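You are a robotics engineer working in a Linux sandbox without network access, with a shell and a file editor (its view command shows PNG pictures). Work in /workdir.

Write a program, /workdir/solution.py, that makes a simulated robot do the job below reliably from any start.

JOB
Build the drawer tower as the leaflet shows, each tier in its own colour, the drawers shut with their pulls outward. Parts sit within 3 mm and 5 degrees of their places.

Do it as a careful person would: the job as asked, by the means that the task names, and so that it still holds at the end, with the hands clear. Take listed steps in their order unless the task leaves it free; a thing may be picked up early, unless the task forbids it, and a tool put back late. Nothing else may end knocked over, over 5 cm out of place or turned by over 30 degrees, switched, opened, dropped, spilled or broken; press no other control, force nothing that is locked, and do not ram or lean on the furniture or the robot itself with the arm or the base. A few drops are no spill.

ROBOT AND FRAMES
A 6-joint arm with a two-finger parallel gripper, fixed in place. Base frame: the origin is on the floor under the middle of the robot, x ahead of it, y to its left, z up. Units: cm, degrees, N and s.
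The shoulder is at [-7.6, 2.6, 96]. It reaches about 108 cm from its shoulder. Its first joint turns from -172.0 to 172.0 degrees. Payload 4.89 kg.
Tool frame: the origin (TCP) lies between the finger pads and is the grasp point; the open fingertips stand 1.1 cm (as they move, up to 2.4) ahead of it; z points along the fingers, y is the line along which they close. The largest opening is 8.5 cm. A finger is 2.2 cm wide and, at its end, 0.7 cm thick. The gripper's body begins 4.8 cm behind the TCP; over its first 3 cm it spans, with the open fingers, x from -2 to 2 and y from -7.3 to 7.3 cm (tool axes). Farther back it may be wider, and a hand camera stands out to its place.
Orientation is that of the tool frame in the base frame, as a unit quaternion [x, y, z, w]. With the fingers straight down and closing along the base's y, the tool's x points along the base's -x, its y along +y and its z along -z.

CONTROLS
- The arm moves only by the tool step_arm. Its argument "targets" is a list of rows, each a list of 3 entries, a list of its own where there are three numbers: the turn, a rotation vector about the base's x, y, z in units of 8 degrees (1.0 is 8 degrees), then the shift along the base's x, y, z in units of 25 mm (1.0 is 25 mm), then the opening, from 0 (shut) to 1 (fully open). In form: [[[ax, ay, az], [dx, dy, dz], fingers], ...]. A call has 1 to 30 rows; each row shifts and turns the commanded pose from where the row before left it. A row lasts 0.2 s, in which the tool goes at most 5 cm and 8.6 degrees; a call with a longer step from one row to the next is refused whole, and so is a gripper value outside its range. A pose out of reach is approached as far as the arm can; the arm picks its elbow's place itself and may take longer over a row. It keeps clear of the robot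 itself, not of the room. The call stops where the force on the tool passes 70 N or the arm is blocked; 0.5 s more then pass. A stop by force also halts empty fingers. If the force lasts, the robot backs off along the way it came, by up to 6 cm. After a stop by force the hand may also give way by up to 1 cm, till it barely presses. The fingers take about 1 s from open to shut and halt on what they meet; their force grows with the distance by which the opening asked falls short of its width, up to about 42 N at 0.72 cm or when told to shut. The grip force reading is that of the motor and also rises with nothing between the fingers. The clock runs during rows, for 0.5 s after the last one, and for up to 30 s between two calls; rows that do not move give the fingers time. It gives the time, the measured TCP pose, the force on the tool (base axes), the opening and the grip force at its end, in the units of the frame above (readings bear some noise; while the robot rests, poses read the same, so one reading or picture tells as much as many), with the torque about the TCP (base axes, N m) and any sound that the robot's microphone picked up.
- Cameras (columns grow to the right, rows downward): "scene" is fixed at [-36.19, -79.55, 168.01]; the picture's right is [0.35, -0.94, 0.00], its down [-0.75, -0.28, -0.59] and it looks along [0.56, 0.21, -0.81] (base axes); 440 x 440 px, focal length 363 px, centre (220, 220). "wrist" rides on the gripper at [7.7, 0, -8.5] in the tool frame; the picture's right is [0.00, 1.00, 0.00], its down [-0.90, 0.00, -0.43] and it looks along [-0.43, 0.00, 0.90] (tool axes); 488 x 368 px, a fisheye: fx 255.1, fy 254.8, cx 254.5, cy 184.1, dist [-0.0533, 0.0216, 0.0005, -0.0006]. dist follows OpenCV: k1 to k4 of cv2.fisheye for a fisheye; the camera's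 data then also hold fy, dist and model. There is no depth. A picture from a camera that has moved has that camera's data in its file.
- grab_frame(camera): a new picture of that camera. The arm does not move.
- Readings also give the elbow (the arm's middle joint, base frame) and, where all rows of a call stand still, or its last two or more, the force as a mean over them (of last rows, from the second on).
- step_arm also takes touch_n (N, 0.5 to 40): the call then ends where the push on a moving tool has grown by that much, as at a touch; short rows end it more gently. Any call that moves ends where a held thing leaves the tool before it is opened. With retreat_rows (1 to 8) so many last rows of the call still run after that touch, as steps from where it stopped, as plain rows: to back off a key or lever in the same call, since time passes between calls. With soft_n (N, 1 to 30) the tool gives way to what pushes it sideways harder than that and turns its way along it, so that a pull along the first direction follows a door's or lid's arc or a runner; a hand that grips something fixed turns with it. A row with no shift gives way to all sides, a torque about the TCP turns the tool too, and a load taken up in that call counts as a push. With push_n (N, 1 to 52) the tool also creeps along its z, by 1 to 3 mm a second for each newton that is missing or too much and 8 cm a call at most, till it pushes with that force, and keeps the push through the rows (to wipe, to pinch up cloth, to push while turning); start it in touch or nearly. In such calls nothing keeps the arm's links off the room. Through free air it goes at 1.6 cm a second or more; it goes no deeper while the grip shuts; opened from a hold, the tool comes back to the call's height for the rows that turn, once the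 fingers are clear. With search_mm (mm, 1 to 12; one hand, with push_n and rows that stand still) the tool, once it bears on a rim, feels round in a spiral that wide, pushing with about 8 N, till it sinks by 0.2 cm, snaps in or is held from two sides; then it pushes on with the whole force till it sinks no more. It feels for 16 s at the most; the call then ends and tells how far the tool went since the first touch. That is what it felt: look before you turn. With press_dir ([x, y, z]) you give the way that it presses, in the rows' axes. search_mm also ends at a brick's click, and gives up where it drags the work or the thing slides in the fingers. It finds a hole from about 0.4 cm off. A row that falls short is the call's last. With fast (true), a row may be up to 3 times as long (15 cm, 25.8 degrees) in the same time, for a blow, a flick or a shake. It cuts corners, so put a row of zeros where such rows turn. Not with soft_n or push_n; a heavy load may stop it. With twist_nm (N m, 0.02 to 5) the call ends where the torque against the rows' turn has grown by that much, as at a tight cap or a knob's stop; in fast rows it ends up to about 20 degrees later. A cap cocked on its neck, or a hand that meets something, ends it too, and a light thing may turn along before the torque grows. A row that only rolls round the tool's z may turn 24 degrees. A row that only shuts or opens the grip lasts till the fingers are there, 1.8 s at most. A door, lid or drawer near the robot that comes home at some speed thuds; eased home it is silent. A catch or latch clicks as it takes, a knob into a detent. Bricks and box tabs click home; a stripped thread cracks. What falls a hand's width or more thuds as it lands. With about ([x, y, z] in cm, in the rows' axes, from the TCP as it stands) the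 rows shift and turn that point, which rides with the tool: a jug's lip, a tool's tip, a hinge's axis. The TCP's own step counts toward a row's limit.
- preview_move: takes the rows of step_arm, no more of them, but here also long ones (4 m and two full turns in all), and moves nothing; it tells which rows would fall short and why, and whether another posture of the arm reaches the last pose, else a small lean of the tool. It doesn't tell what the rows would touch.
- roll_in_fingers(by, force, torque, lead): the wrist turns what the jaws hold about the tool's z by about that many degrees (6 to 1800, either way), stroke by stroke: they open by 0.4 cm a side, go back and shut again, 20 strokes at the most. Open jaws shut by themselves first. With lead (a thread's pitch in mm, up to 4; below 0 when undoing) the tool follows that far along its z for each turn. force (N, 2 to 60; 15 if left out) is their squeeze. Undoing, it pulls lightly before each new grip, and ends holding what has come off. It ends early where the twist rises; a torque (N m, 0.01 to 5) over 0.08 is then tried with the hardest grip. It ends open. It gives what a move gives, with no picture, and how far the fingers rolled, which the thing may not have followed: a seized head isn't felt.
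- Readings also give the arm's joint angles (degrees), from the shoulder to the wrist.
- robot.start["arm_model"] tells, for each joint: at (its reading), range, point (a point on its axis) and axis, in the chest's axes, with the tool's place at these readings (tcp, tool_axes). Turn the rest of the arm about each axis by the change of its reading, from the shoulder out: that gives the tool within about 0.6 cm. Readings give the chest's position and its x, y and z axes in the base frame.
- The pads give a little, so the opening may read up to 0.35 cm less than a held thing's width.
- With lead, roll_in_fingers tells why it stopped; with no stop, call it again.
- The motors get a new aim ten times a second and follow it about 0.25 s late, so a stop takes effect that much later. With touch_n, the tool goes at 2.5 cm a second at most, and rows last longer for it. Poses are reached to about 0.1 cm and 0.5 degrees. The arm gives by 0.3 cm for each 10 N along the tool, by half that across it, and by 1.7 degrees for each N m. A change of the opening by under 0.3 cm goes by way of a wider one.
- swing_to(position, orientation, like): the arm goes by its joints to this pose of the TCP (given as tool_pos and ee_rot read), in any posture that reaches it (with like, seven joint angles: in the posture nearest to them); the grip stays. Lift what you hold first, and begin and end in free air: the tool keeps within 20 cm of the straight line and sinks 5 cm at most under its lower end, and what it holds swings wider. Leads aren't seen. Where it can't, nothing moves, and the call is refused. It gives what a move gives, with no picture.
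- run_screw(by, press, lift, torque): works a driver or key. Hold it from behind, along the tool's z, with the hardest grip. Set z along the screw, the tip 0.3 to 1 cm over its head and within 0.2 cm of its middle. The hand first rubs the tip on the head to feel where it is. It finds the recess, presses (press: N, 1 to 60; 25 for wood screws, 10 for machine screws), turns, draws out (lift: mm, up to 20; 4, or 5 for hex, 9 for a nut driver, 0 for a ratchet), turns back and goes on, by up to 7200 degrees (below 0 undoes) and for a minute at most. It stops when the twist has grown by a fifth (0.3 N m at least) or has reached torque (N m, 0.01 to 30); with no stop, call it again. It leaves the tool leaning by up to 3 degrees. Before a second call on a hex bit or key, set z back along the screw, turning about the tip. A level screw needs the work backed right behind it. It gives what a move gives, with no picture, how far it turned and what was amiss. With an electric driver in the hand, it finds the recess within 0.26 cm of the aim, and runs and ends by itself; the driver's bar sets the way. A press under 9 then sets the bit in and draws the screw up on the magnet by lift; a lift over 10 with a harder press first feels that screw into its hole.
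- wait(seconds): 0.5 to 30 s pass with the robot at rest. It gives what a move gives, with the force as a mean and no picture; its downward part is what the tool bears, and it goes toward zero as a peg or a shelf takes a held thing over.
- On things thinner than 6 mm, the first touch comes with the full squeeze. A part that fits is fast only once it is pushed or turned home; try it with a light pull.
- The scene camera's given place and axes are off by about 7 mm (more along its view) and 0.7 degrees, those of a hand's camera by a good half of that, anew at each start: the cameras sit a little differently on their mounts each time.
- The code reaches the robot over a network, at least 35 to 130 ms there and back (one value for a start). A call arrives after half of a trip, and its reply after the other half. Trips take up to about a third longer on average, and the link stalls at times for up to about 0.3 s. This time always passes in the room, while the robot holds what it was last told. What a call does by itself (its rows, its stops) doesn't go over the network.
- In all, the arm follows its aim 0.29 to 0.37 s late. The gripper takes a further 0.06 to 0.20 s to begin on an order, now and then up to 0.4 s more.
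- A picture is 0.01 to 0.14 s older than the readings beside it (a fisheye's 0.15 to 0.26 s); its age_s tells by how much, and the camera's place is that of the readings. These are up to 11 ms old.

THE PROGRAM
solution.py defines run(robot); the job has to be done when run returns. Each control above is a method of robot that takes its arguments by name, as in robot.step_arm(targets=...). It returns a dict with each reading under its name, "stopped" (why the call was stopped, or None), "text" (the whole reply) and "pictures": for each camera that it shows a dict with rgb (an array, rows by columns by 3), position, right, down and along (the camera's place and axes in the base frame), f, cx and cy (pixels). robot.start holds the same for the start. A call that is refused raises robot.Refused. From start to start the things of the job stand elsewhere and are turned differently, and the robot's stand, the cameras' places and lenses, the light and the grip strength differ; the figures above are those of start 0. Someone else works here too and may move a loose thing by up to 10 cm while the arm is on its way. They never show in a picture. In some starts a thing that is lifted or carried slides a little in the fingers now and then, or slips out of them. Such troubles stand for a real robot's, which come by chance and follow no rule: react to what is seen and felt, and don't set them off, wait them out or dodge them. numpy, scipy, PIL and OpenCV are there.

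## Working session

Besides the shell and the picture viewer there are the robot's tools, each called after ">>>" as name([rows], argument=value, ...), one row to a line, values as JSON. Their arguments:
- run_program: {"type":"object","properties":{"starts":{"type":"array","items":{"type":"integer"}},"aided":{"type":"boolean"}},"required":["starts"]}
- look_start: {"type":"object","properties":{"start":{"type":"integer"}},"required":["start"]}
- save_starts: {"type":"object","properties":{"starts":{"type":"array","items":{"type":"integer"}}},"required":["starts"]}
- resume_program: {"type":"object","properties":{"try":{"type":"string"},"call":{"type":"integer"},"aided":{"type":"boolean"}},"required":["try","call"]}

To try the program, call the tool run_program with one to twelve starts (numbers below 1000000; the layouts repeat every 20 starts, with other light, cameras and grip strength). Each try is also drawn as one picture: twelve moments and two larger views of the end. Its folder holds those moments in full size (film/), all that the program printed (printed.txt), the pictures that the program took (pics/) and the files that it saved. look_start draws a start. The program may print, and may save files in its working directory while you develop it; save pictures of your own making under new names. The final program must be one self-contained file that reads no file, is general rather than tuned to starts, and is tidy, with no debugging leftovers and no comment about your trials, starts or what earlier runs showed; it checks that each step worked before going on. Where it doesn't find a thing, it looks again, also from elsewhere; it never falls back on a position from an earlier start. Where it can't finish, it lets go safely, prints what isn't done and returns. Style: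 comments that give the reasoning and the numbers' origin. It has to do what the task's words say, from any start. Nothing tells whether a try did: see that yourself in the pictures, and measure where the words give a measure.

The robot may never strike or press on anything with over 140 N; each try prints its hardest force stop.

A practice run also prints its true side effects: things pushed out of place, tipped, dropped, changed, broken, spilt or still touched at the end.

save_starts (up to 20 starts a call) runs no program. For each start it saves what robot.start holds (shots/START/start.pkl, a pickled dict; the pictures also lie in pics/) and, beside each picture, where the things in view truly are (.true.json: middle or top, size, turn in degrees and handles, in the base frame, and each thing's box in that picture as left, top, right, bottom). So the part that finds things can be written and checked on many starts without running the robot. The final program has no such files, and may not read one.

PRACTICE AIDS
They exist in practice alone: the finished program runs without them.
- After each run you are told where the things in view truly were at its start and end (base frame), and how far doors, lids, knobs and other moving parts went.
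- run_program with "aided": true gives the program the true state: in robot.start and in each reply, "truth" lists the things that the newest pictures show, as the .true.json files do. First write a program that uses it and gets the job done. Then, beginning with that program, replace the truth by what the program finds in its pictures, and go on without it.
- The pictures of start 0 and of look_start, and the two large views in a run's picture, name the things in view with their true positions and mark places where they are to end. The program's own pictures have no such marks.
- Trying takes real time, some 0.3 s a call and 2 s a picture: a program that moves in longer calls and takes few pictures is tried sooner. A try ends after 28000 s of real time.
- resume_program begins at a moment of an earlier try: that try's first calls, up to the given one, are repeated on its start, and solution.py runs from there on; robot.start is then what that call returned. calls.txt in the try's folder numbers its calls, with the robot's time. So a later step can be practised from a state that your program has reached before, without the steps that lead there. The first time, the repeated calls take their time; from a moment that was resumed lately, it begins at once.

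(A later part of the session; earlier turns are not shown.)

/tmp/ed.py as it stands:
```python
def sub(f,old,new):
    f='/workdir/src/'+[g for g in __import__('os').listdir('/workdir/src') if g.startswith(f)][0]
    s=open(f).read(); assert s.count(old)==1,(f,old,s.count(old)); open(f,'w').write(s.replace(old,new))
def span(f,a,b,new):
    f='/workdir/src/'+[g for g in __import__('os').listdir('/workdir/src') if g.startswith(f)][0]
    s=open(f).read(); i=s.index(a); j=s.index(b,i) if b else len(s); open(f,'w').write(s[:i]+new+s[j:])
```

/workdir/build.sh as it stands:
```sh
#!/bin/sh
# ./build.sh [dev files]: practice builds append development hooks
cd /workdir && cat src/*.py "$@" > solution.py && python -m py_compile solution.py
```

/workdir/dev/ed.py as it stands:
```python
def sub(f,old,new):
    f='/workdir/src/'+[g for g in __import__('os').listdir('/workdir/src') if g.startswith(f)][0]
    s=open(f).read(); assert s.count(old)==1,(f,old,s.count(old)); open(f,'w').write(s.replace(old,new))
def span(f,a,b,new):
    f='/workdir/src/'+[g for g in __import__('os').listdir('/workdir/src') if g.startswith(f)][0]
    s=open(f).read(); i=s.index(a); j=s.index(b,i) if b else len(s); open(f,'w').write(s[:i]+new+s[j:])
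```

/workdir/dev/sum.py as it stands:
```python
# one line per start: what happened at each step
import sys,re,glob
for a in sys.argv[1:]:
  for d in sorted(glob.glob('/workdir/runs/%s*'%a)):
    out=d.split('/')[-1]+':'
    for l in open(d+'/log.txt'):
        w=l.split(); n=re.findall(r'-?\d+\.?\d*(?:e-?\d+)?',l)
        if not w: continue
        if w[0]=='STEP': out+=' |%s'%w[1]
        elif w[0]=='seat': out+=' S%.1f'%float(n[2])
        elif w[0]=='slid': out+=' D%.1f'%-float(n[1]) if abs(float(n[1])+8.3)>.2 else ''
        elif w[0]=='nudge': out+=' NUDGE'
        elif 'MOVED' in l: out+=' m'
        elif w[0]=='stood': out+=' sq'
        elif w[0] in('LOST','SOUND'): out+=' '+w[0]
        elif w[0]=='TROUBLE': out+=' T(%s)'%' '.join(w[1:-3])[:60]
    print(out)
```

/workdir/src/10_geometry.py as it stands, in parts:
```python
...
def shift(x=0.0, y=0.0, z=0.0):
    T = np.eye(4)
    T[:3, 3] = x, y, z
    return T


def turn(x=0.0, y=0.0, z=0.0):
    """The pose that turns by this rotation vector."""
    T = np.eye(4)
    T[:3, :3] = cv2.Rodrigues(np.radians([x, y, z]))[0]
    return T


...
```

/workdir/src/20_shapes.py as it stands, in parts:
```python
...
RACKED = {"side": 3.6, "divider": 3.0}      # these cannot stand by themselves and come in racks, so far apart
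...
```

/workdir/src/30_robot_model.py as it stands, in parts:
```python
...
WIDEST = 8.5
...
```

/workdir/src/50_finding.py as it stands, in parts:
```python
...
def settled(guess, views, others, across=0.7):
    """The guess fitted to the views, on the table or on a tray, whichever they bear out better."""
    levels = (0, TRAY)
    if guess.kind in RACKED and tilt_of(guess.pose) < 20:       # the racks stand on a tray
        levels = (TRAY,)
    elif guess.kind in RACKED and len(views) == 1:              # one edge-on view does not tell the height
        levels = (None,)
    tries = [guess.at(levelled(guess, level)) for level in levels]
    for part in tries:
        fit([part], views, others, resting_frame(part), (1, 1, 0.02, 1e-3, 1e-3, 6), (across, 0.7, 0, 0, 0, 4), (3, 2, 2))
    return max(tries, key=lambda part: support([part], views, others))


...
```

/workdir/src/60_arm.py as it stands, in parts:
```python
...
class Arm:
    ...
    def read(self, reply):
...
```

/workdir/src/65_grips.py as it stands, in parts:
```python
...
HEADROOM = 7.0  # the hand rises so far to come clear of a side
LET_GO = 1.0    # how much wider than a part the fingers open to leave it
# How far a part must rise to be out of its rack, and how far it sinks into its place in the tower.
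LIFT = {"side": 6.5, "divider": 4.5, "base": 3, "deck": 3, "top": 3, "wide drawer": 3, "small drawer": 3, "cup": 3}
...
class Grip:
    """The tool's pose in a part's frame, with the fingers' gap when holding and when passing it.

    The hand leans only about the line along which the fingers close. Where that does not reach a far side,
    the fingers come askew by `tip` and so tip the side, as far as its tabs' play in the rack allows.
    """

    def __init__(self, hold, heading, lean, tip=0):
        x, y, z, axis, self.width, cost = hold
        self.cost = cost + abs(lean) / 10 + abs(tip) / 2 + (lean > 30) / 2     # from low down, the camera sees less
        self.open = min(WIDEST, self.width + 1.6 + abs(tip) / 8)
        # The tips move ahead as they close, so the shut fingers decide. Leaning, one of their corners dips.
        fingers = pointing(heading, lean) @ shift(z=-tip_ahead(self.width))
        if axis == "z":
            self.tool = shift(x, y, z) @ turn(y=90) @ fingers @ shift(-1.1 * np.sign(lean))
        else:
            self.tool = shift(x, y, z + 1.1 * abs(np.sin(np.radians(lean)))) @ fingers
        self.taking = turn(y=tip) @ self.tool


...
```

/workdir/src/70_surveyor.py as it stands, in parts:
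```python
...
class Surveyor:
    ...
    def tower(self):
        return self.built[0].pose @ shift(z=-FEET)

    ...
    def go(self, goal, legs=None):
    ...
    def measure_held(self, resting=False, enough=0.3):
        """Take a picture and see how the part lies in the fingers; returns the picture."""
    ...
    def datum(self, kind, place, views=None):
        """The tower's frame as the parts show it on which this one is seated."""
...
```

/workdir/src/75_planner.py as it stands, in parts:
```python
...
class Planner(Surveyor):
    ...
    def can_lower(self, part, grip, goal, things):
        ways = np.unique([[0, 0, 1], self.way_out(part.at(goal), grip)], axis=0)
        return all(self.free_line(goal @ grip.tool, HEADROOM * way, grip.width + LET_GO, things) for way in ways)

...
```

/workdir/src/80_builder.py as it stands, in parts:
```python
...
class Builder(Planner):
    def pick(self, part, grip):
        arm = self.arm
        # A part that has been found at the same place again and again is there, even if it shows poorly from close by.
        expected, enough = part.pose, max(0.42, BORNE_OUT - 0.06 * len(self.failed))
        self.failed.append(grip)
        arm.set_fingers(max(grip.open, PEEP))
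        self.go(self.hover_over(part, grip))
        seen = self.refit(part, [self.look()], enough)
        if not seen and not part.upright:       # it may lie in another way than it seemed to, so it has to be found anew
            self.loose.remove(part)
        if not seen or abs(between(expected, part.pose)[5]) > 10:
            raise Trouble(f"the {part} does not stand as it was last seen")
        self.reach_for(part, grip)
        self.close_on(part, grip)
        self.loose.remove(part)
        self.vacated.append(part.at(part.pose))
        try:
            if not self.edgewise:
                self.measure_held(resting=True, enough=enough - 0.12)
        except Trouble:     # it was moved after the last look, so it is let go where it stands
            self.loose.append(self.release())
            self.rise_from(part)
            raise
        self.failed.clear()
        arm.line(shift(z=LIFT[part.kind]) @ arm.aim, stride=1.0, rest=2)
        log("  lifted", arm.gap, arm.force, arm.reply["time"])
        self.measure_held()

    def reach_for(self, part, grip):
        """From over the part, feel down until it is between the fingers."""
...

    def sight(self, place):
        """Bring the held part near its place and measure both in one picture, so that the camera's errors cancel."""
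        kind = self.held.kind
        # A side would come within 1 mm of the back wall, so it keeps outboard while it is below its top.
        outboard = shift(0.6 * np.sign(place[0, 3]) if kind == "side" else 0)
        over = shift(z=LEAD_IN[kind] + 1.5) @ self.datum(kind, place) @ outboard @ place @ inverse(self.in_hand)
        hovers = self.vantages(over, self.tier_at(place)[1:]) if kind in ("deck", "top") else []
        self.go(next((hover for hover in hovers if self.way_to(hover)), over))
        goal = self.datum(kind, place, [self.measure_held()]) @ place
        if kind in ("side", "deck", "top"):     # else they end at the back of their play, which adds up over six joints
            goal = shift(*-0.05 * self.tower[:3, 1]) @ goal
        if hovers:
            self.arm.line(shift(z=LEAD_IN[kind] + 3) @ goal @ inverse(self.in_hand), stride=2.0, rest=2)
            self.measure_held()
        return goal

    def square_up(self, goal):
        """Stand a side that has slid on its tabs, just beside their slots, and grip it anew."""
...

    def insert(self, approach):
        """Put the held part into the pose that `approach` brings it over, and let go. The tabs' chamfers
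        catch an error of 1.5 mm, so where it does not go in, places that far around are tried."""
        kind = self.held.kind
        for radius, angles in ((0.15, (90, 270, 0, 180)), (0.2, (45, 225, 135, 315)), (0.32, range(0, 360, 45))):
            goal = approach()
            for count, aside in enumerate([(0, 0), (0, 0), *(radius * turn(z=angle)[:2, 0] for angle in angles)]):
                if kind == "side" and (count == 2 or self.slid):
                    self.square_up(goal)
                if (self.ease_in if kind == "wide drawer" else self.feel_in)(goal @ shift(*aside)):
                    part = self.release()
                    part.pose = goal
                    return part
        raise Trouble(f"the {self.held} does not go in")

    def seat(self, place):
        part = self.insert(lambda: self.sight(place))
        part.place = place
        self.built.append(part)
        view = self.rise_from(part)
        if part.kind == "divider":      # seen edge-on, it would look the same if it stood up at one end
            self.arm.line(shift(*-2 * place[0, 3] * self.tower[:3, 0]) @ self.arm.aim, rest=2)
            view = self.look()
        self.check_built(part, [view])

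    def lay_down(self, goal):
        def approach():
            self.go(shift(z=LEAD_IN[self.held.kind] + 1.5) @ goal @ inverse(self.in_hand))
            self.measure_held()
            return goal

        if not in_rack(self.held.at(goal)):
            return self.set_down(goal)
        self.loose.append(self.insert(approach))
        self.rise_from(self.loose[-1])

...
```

View /workdir/v/a.png

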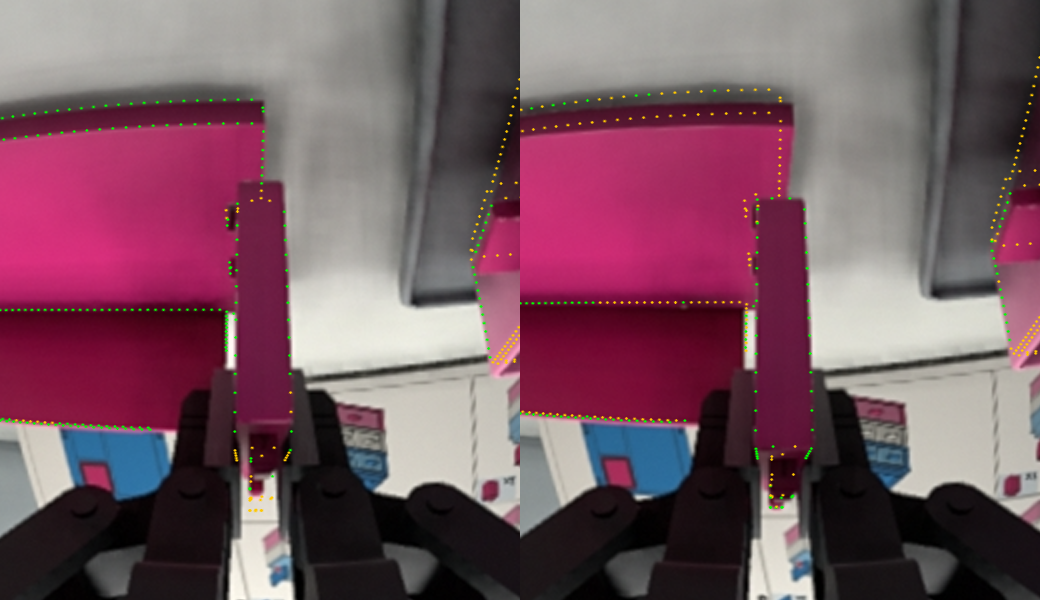

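```bash
cd /workdir; cat > /tmp/e.py <<'E'
exec(open('dev/ed.py').read())
sub('50',"elif guess.kind in RACKED and len(views) == 1:              # one edge-on view does not tell the height","elif guess.kind in RACKED and abs(guess.pose[2, 1]) > 0.7 and len(views) == 1:     # on end and seen edge-on")
sub('65',"""        self.open = min(WIDEST, self.width + 1.6 + abs(tip) / 8)
""","""        tabs = 1.4 * (axis == "z")
        self.open, self.let_go = min(WIDEST, self.width + tabs + 1.6 + abs(tip) / 8), self.width + tabs + 1.0
""")
sub('65',"LET_GO = 1.0    # how much wider than a part the fingers open to leave it\n","")
sub('65',"with the fingers' gap when holding and when passing it.","with the fingers' gap when holding it, coming to it and leaving it.")
import glob
for f in glob.glob('src/*.py'):
    s=open(f).read(); open(f,'w').write(s.replace('grip.width + LET_GO','grip.let_go'))
sub('80','''    def sight(self, place):''','''    def goal_in(self, place):
        """Where the held part is to go, as its newest picture shows the tower."""
        goal = self.datum(self.held.kind, place, [self.held_view]) @ place
        if self.held.kind in ("side", "deck", "top"):   # else they end at the back of their play, which adds up over six joints
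            goal = shift(*-0.05 * self.tower[:3, 1]) @ goal
        return goal

    def sight(self, place):''')
span('80','''        goal = self.datum(kind, place, [self.measure_held()]) @ place''','''        if hovers:''','''        self.measure_held()
        goal = self.goal_in(place)
''')
span('80','''    def insert(self, approach):''','''                if (self.ease_in if''','''    def insert(self, approach, relocate):
        """Put the held part into the pose that `approach` brings it over, and let go. The tabs' chamfers
        catch an error of 1.5 mm, so where it does not go in, places that far around are tried."""
        kind = self.held.kind
        for radius, angles in ((0.15, (90, 270, 0, 180)), (0.2, (45, 225, 135, 315)), (0.32, range(0, 360, 45))):
            goal, view = approach(), self.held_view
            for count, aside in enumerate([(0, 0), (0, 0), *(radius * turn(z=angle)[:2, 0] for angle in angles)]):
                if kind == "side" and (count == 2 or self.slid):
                    self.square_up(goal)
                if kind == "side" and self.held_view is not view:   # the tries may have pushed the light tower aside
                    goal = relocate()
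''')
sub('80',"self.insert(lambda: self.sight(place))","self.insert(lambda: self.sight(place), lambda: self.goal_in(place))")
sub('80',"self.loose.append(self.insert(approach))","self.loose.append(self.insert(approach, lambda: goal))")
E
python /tmp/e.py; grep -n LET_GO src/*; ./build.sh dev/hook.py dev/e51.py
```

```text
(no output)
```

>>> run_program(starts=[1130,1135,1133])

```text
start 1130: the program ran to its end; ended at 807 s after 426 calls; force stops 0; side effects: none; picture: runs/059_start1130/film.png
truly, at the start (base frame, cm): tower base middle [64.8, -13.8, 77.8], turned 135.0 degrees; side panel middle [71.2, -50.9, 78.6], turned 173.0 degrees; side panel middle [67.6, -50.5, 78.6], turned 173.0 degrees; wide drawer middle [66.4, 9.6, 77.6], turned 3.0 degrees; divider middle [50.0, -48.4, 77.3], turned 173.0 degrees; divider middle [47.0, -48.0, 77.3], turned 173.0 degrees; deck middle [48.5, 21.7, 78.2], turned 3.0 degrees; side panel middle [64.1, -50.1, 78.6], turned 173.0 degrees; side panel middle [60.5, -49.6, 78.6], turned 173.0 degrees; small drawer middle [70.8, -38.1, 77.6], turned 173.0 degrees; small drawer middle [62.3, -37.1, 77.6], turned 173.0 degrees; deck middle [65.7, 22.7, 78.2], turned 3.0 degrees; side panel middle [56.9, -49.2, 78.6], turned 173.0 degrees; side panel middle [53.3, -48.8, 78.6], turned 173.0 degrees; small drawer middle [46.4, -16.6, 77.1], turned -41.0 degrees; small drawer middle [45.2, -35.0, 77.6], turned 173.0 degrees
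truly, at the end (base frame, cm): tower base middle [68.6, -10.4, 77.8], turned -91.0 degrees; side panel middle [68.6, -3.9, 78.3], turned 89.0 degrees; side panel middle [72.3, -50.8, 79.3], turned -91.0 degrees; wide drawer middle [66.4, 9.6, 77.6], turned 3.0 degrees; divider middle [50.0, -48.4, 77.3], turned 173.0 degrees; divider middle [47.0, -48.0, 77.3], turned 173.0 degrees; deck middle [48.5, 21.7, 78.2], turned 3.0 degrees; side panel middle [64.1, -50.1, 78.6], turned 173.0 degrees; side panel middle [60.5, -49.6, 78.6], turned 173.0 degrees; small drawer middle [70.8, -38.1, 77.6], turned 173.0 degrees; small drawer middle [62.3, -37.1, 77.6], turned 173.0 degrees; deck middle [65.7, 22.7, 78.2], turned 3.0 degrees; side panel middle [56.9, -49.2, 78.6], turned 173.0 degrees; side panel middle [53.3, -48.8, 78.6], turned 173.0 degrees; small drawer middle [46.4, -16.6, 77.1], turned -41.0 degrees; small drawer middle [45.2, -35.0, 77.6], turned 173.0 degrees
Trouble: the pink side does not stand where it was put.
Trouble: the pink side does not go in.
Trouble: there is nowhere to put the pink side.
Trouble: there is nowhere to put the pink side.
Trouble: there is nowhere to put the pink side.
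Trouble: there is nowhere to put the pink side.
Trouble: there is nowhere to put the pink side.
Trouble: there is nowhere to put the pink side.
Stopped: 7 tries in a row failed. Not done: pink side, pink wide drawer, yellow divider, yellow divider, white deck, white side, white side, blue deck, blue side, blue side, blue top, white small drawer, white small drawer, blue small drawer, blue small drawer, pink cup.

start 1135: the program ran to its end; ended at 473 s after 198 calls; force stops 0; side effects: none; picture: runs/059_start1135/film.png
truly, at the start (base frame, cm): tower base middle [45.1, -67.2, 77.8], turned 58.0 degrees; side panel middle [26.5, -96.1, 78.6], turned 131.0 degrees; side panel middle [24.1, -93.4, 78.6], turned 131.0 degrees; wide drawer middle [59.7, -52.4, 77.6], turned -45.0 degrees; divider middle [12.5, -79.9, 77.3], turned 131.0 degrees; divider middle [10.6, -77.7, 77.3], turned 131.0 degrees; deck middle [56.9, -30.9, 78.2], turned -45.0 degrees; side panel middle [21.8, -90.7, 78.6], turned 131.0 degrees; side panel middle [19.4, -88.0, 78.6], turned 131.0 degrees; small drawer middle [34.0, -84.0, 77.6], turned 67.0 degrees; small drawer middle [26.7, -61.5, 77.1], turned -143.0 degrees; deck middle [69.0, -43.2, 78.2], turned -45.0 degrees; side panel middle [17.1, -85.2, 78.6], turned 131.0 degrees; side panel middle [14.7, -82.5, 78.6], turned 131.0 degrees; small drawer middle [23.6, -73.4, 77.6], turned 131.0 degrees; small drawer middle [33.5, -49.1, 77.1], turned 166.0 degrees
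truly, at the end (base frame, cm): tower base middle [47.9, -65.8, 77.8], turned -147.0 degrees; side panel middle [34.7, -43.0, 78.3], turned 76.0 degrees; side panel middle [41.0, -51.4, 77.5], turned 168.0 degrees; wide drawer middle [59.7, -52.4, 77.6], turned -45.0 degrees; divider middle [12.5, -79.9, 77.3], turned 131.0 degrees; divider middle [10.6, -77.6, 77.3], turned 131.0 degrees; deck middle [56.9, -30.9, 78.2], turned -45.0 degrees; side panel middle [21.8, -90.7, 78.6], turned 131.0 degrees; side panel middle [19.4, -88.0, 78.6], turned 131.0 degrees; small drawer middle [34.0, -84.0, 77.6], turned 67.0 degrees; small drawer middle [26.7, -61.5, 77.1], turned -143.0 degrees; deck middle [69.0, -43.2, 78.2], turned -45.0 degrees; side panel middle [17.1, -85.2, 78.6], turned 131.0 degrees; side panel middle [14.7, -82.5, 78.6], turned 131.0 degrees; small drawer middle [23.6, -73.4, 77.6], turned 131.0 degrees; small drawer middle [33.5, -49.3, 77.1], turned 166.0 degrees
Trouble: the pink side does not stand where it was put.
Trouble: the hand met something on its way.
Trouble: the hand met something on its way.
Trouble: the hand met something on its way.
Trouble: the hand met something on its way.
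Trouble: the hand met something on its way.
Trouble: the hand met something on its way.
Stopped: 7 tries in a row failed. Not done: pink side, pink side, pink wide drawer, yellow divider, yellow divider, white deck, white side, white side, blue deck, blue side, blue side, blue top, white small drawer, white small drawer, blue small drawer, blue small drawer, pink cup.

start 1133: the program ran to its end; ended at 769 s after 280 calls; force stops 0; side effects: none; picture: runs/059_start1133/film.png
truly, at the start (base frame, cm): tower base middle [42.5, -61.3, 77.8], turned 93.0 degrees; side panel middle [25.9, -89.4, 78.6], turned 135.0 degrees; side panel middle [23.3, -86.9, 78.6], turned 135.0 degrees; wide drawer middle [59.3, -48.3, 77.6], turned -45.0 degrees; divider middle [10.6, -74.4, 77.3], turned 135.0 degrees; divider middle [8.5, -72.3, 77.3], turned 135.0 degrees; deck middle [56.3, -26.9, 78.2], turned -45.0 degrees; side panel middle [20.8, -84.3, 78.6], turned 135.0 degrees; side panel middle [18.2, -81.8, 78.6], turned 135.0 degrees; small drawer middle [33.4, -79.0, 77.6], turned 135.0 degrees; small drawer middle [26.5, -48.7, 77.1], turned -72.0 degrees; deck middle [68.6, -38.9, 78.2], turned -45.0 degrees; side panel middle [15.6, -79.3, 78.6], turned 135.0 degrees; side panel middle [13.1, -76.8, 78.6], turned 135.0 degrees; small drawer middle [21.1, -67.0, 77.6], turned 135.0 degrees; small drawer middle [15.0, -60.9, 77.6], turned 135.0 degrees
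truly, at the end (base frame, cm): tower base middle [45.4, -58.7, 77.8], turned -146.0 degrees; side panel middle [-1.2, -86.7, 75.4], turned -93.0 degrees; side panel middle [50.8, -55.0, 78.3], turned 34.0 degrees; wide drawer middle [59.3, -48.3, 77.6], turned -45.0 degrees; divider middle [10.6, -74.4, 77.3], turned 135.0 degrees; divider middle [8.5, -72.3, 77.3], turned 135.0 degrees; deck middle [56.3, -26.9, 78.2], turned -45.0 degrees; side panel middle [20.8, -84.3, 78.6], turned 135.0 degrees; side panel middle [18.2, -81.8, 78.6], turned 135.0 degrees; small drawer middle [33.4, -79.0, 77.6], turned 135.0 degrees; small drawer middle [26.5, -48.7, 77.1], turned -72.0 degrees; deck middle [68.6, -38.9, 78.2], turned -45.0 degrees; side panel middle [15.6, -79.3, 78.6], turned 135.0 degrees; side panel middle [13.1, -76.8, 78.6], turned 135.0 degrees; small drawer middle [21.1, -67.0, 77.6], turned 135.0 degrees; small drawer middle [15.0, -60.9, 77.6], turned 135.0 degrees
Trouble: the pink side does not stand as it was last seen.
Trouble: a part slipped out of the fingers.
Trouble: the pink side cannot be reached.
Trouble: the pink side cannot be reached.
Trouble: the pink side cannot be reached.
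Trouble: the pink side cannot be reached.
Trouble: the pink side cannot be reached.
Trouble: the pink side cannot be reached.
Stopped: 7 tries in a row failed. Not done: pink side, pink wide drawer, yellow divider, yellow divider, white deck, white side, white side, blue deck, blue side, blue side, blue top, white small drawer, white small drawer, blue small drawer, blue small drawer, pink cup.
```

```bash
cd /workdir; python dev/sum.py 059; for r in runs/059_*; do echo $r; grep -v '^place' $r/log.txt | awk '/TEST/{f=1} f' | grep  "TEST\|refit .* pink side" | cut -c1-120 | head -16; done
```

```text
059_start1130: |1 m T(the pink side does not stand where it was put) m S0.1 |2 |2 m S0.9 S0.9 m sq m m sq m S0.6 S0.6 m m sq S0.7 S0.7 sq m S0.7 S0.7 m sq S0.7 S0.7 m sq S0.7 S0.7 m sq S0.7 S0.7 S0.7 S0.7 S0.7 S0.7 S0.7 S0.7 T(the pink side does not go in) T(there is nowhere to put the pink side) T(there is nowhere to put the pink side) T(there is nowhere to put the pink side) T(there is nowhere to put the pink side) T(there is nowhere to put the pink side) T(there is nowhere to put the pink side)
059_start1133: m m |1 m |1 T(the pink side does not stand as it was last seen) S0.1 |2 LOST T(a part slipped out of the fingers) T(the pink side cannot be reached) T(the pink side cannot be reached) T(the pink side cannot be reached) T(the pink side cannot be reached) T(the pink side cannot be reached) T(the pink side cannot be reached)
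059_start1135: |1 T(the pink side does not stand where it was put) T(the hand met something on its way) T(the hand met something on its way) T(the hand met something on its way) T(the hand met something on its way) T(the hand met something on its way) T(the hand met something on its way)
runs/059_start1130
TEST fallen [('pink side', array([ 68.7, -26.5,  75.9]), array([1., 0., 0.]), 0)] []
  refit 25 pink side 0.77 0.0 [-0.01  0.08  0.   -0.   -0.    0.17]
  refit 30 pink side 0.97 0.0 [ 0.07  0.02 -0.48 -0.   -0.   -0.33]
TEST fallen [('pink side', array([ 68.7, -26.4,  75.4]), array([1., 0., 0.]), 0), ('pink side', array([56.7, -4.1, 75.4]
  refit 31 pink side 0.87 13.5 [ 0.05  0.02  0.01  0.    0.   -0.13]
  refit 35 pink side 0.4 12.1 [-0.53 -0.36  0.    0.   -0.   -0.4 ]
  refit 39 pink side 0.96 0.0 [-0.01 -0.06  0.    0.    0.    0.67]
  refit 39 pink side 0.38 13.5 [-0.61  0.19 -0.5   0.   -0.   -2.63]
  refit 47 pink side 0.89 0.0 [ 0.02 -0.    0.01  0.    0.   -0.52]
  refit 51 pink side 0.71 5.4 [-0.08  0.03  0.08  0.   -0.    0.23]
  refit 55 pink side 0.84 11.4 [-0.06  0.06 -0.01 -0.   -0.    0.01]
  refit 59 pink side 0.74 18.2 [ 0.61 -0.49 -0.01  0.   -0.    3.83]
  refit 60 pink side 0.82 22.8 [ 0.05  0.38  0.   -0.    0.    0.19]
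runs/059_start1133
TEST fallen [('pink side', array([ 38.7, -45.5,  75.9]), array([1., 0., 0.]), 0)] []
  refit 25 pink side 0.75 0.0 [ 0.06 -0.07  0.01 -0.    0.   -0.78]
TEST fallen [('pink side', array([ 38.7, -45.5,  75.9]), array([1., 0., 0.]), 0), ('white side', array([  6.9, -62.7,  8
  refit 31 pink side 0.87 13.8 [ 0.1  -0.07 -0.47  0.   -0.   -0.17]
  refit 35 pink side 0.91 23.2 [ 0.01 -0.03 -0.01 -0.    0.    0.87]
  refit 36 pink side 0.58 28.3 [-0.    0.02  0.01  0.   -0.   -0.27]
  refit 41 pink side 0.56 3.2 [ 0.    0.03  0.    0.   -0.    0.27]
  refit 45 pink side 0.81 12.3 [ 0.06 -0.02  0.02  0.    0.   -0.04]
  refit 57 pink side 0.96 0.0 [ 0.03  0.01  0.01 -0.    0.   -0.01]
  refit 65 pink side 0.97 0.0 [ 0.01 -0.01  0.01 -0.    0.    0.12]
  refit 73 pink side 0.96 0.0 [-0.    0.03  0.01 -0.    0.   -0.07]
  refit 81 pink side 0.96 0.0 [ 0.01  0.    0.01 -0.    0.    0.16]
  refit 89 pink side 0.96 0.0 [ 0.03  0.04  0.01 -0.    0.    0.11]
runs/059_start1135
TEST fallen [('pink side', array([ -0.3, -85. ,  75.4]), array([ 1., -0., -0.]), 0)] []
  refit 25 pink side 0.88 0.0 [ 0.06  0.06  0.   -0.    0.   -0.02]
TEST fallen [('pink side', array([ -0.3, -85. ,  75.4]), array([ 1., -0., -0.]), 0), ('pink side', array([ 43.4, -53.3, 
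  refit 31 pink side 0.87 13.2 [ 0.01 -0.06  0.01  0.   -0.    0.11]
  refit 35 pink side 0.09 15.3 [ 0.47 -0.38  0.   -0.    0.    2.72]
  refit 37 pink side 0.38 13.2 [-0.33 -0.33 -0.5   0.   -0.    2.91]
  refit 47 pink side 0.96 0.0 [ 0.    0.01 -0.   -0.    0.    0.11]
  refit 51 pink side 0.87 11.7 [ 0.05 -0.01 -0.01 -0.    0.   -0.08]
```

```bash
cd /workdir; ls; wc -l src/*.py; cat build.sh
```

```text
__pycache__
build.sh
dev
g.py
mont.py
old
pics
res.sh
runs
shots
solution.py
src
st
st2
start0
tab.py
v
     4 src/05_log.py
   127 src/10_geometry.py
   175 src/20_shapes.py
   105 src/30_robot_model.py
   396 src/40_vision.py
   270 src/50_finding.py
   106 src/55_paths.py
   112 src/60_arm.py
    99 src/65_grips.py
   305 src/70_surveyor.py
   153 src/75_planner.py
   550 src/80_builder.py
    12 src/90_run.py
  2414 total
#!/bin/sh
# ./build.sh [dev files]: practice builds append development hooks
cd /workdir && cat src/*.py "$@" > solution.py && python -m py_compile solution.py
```

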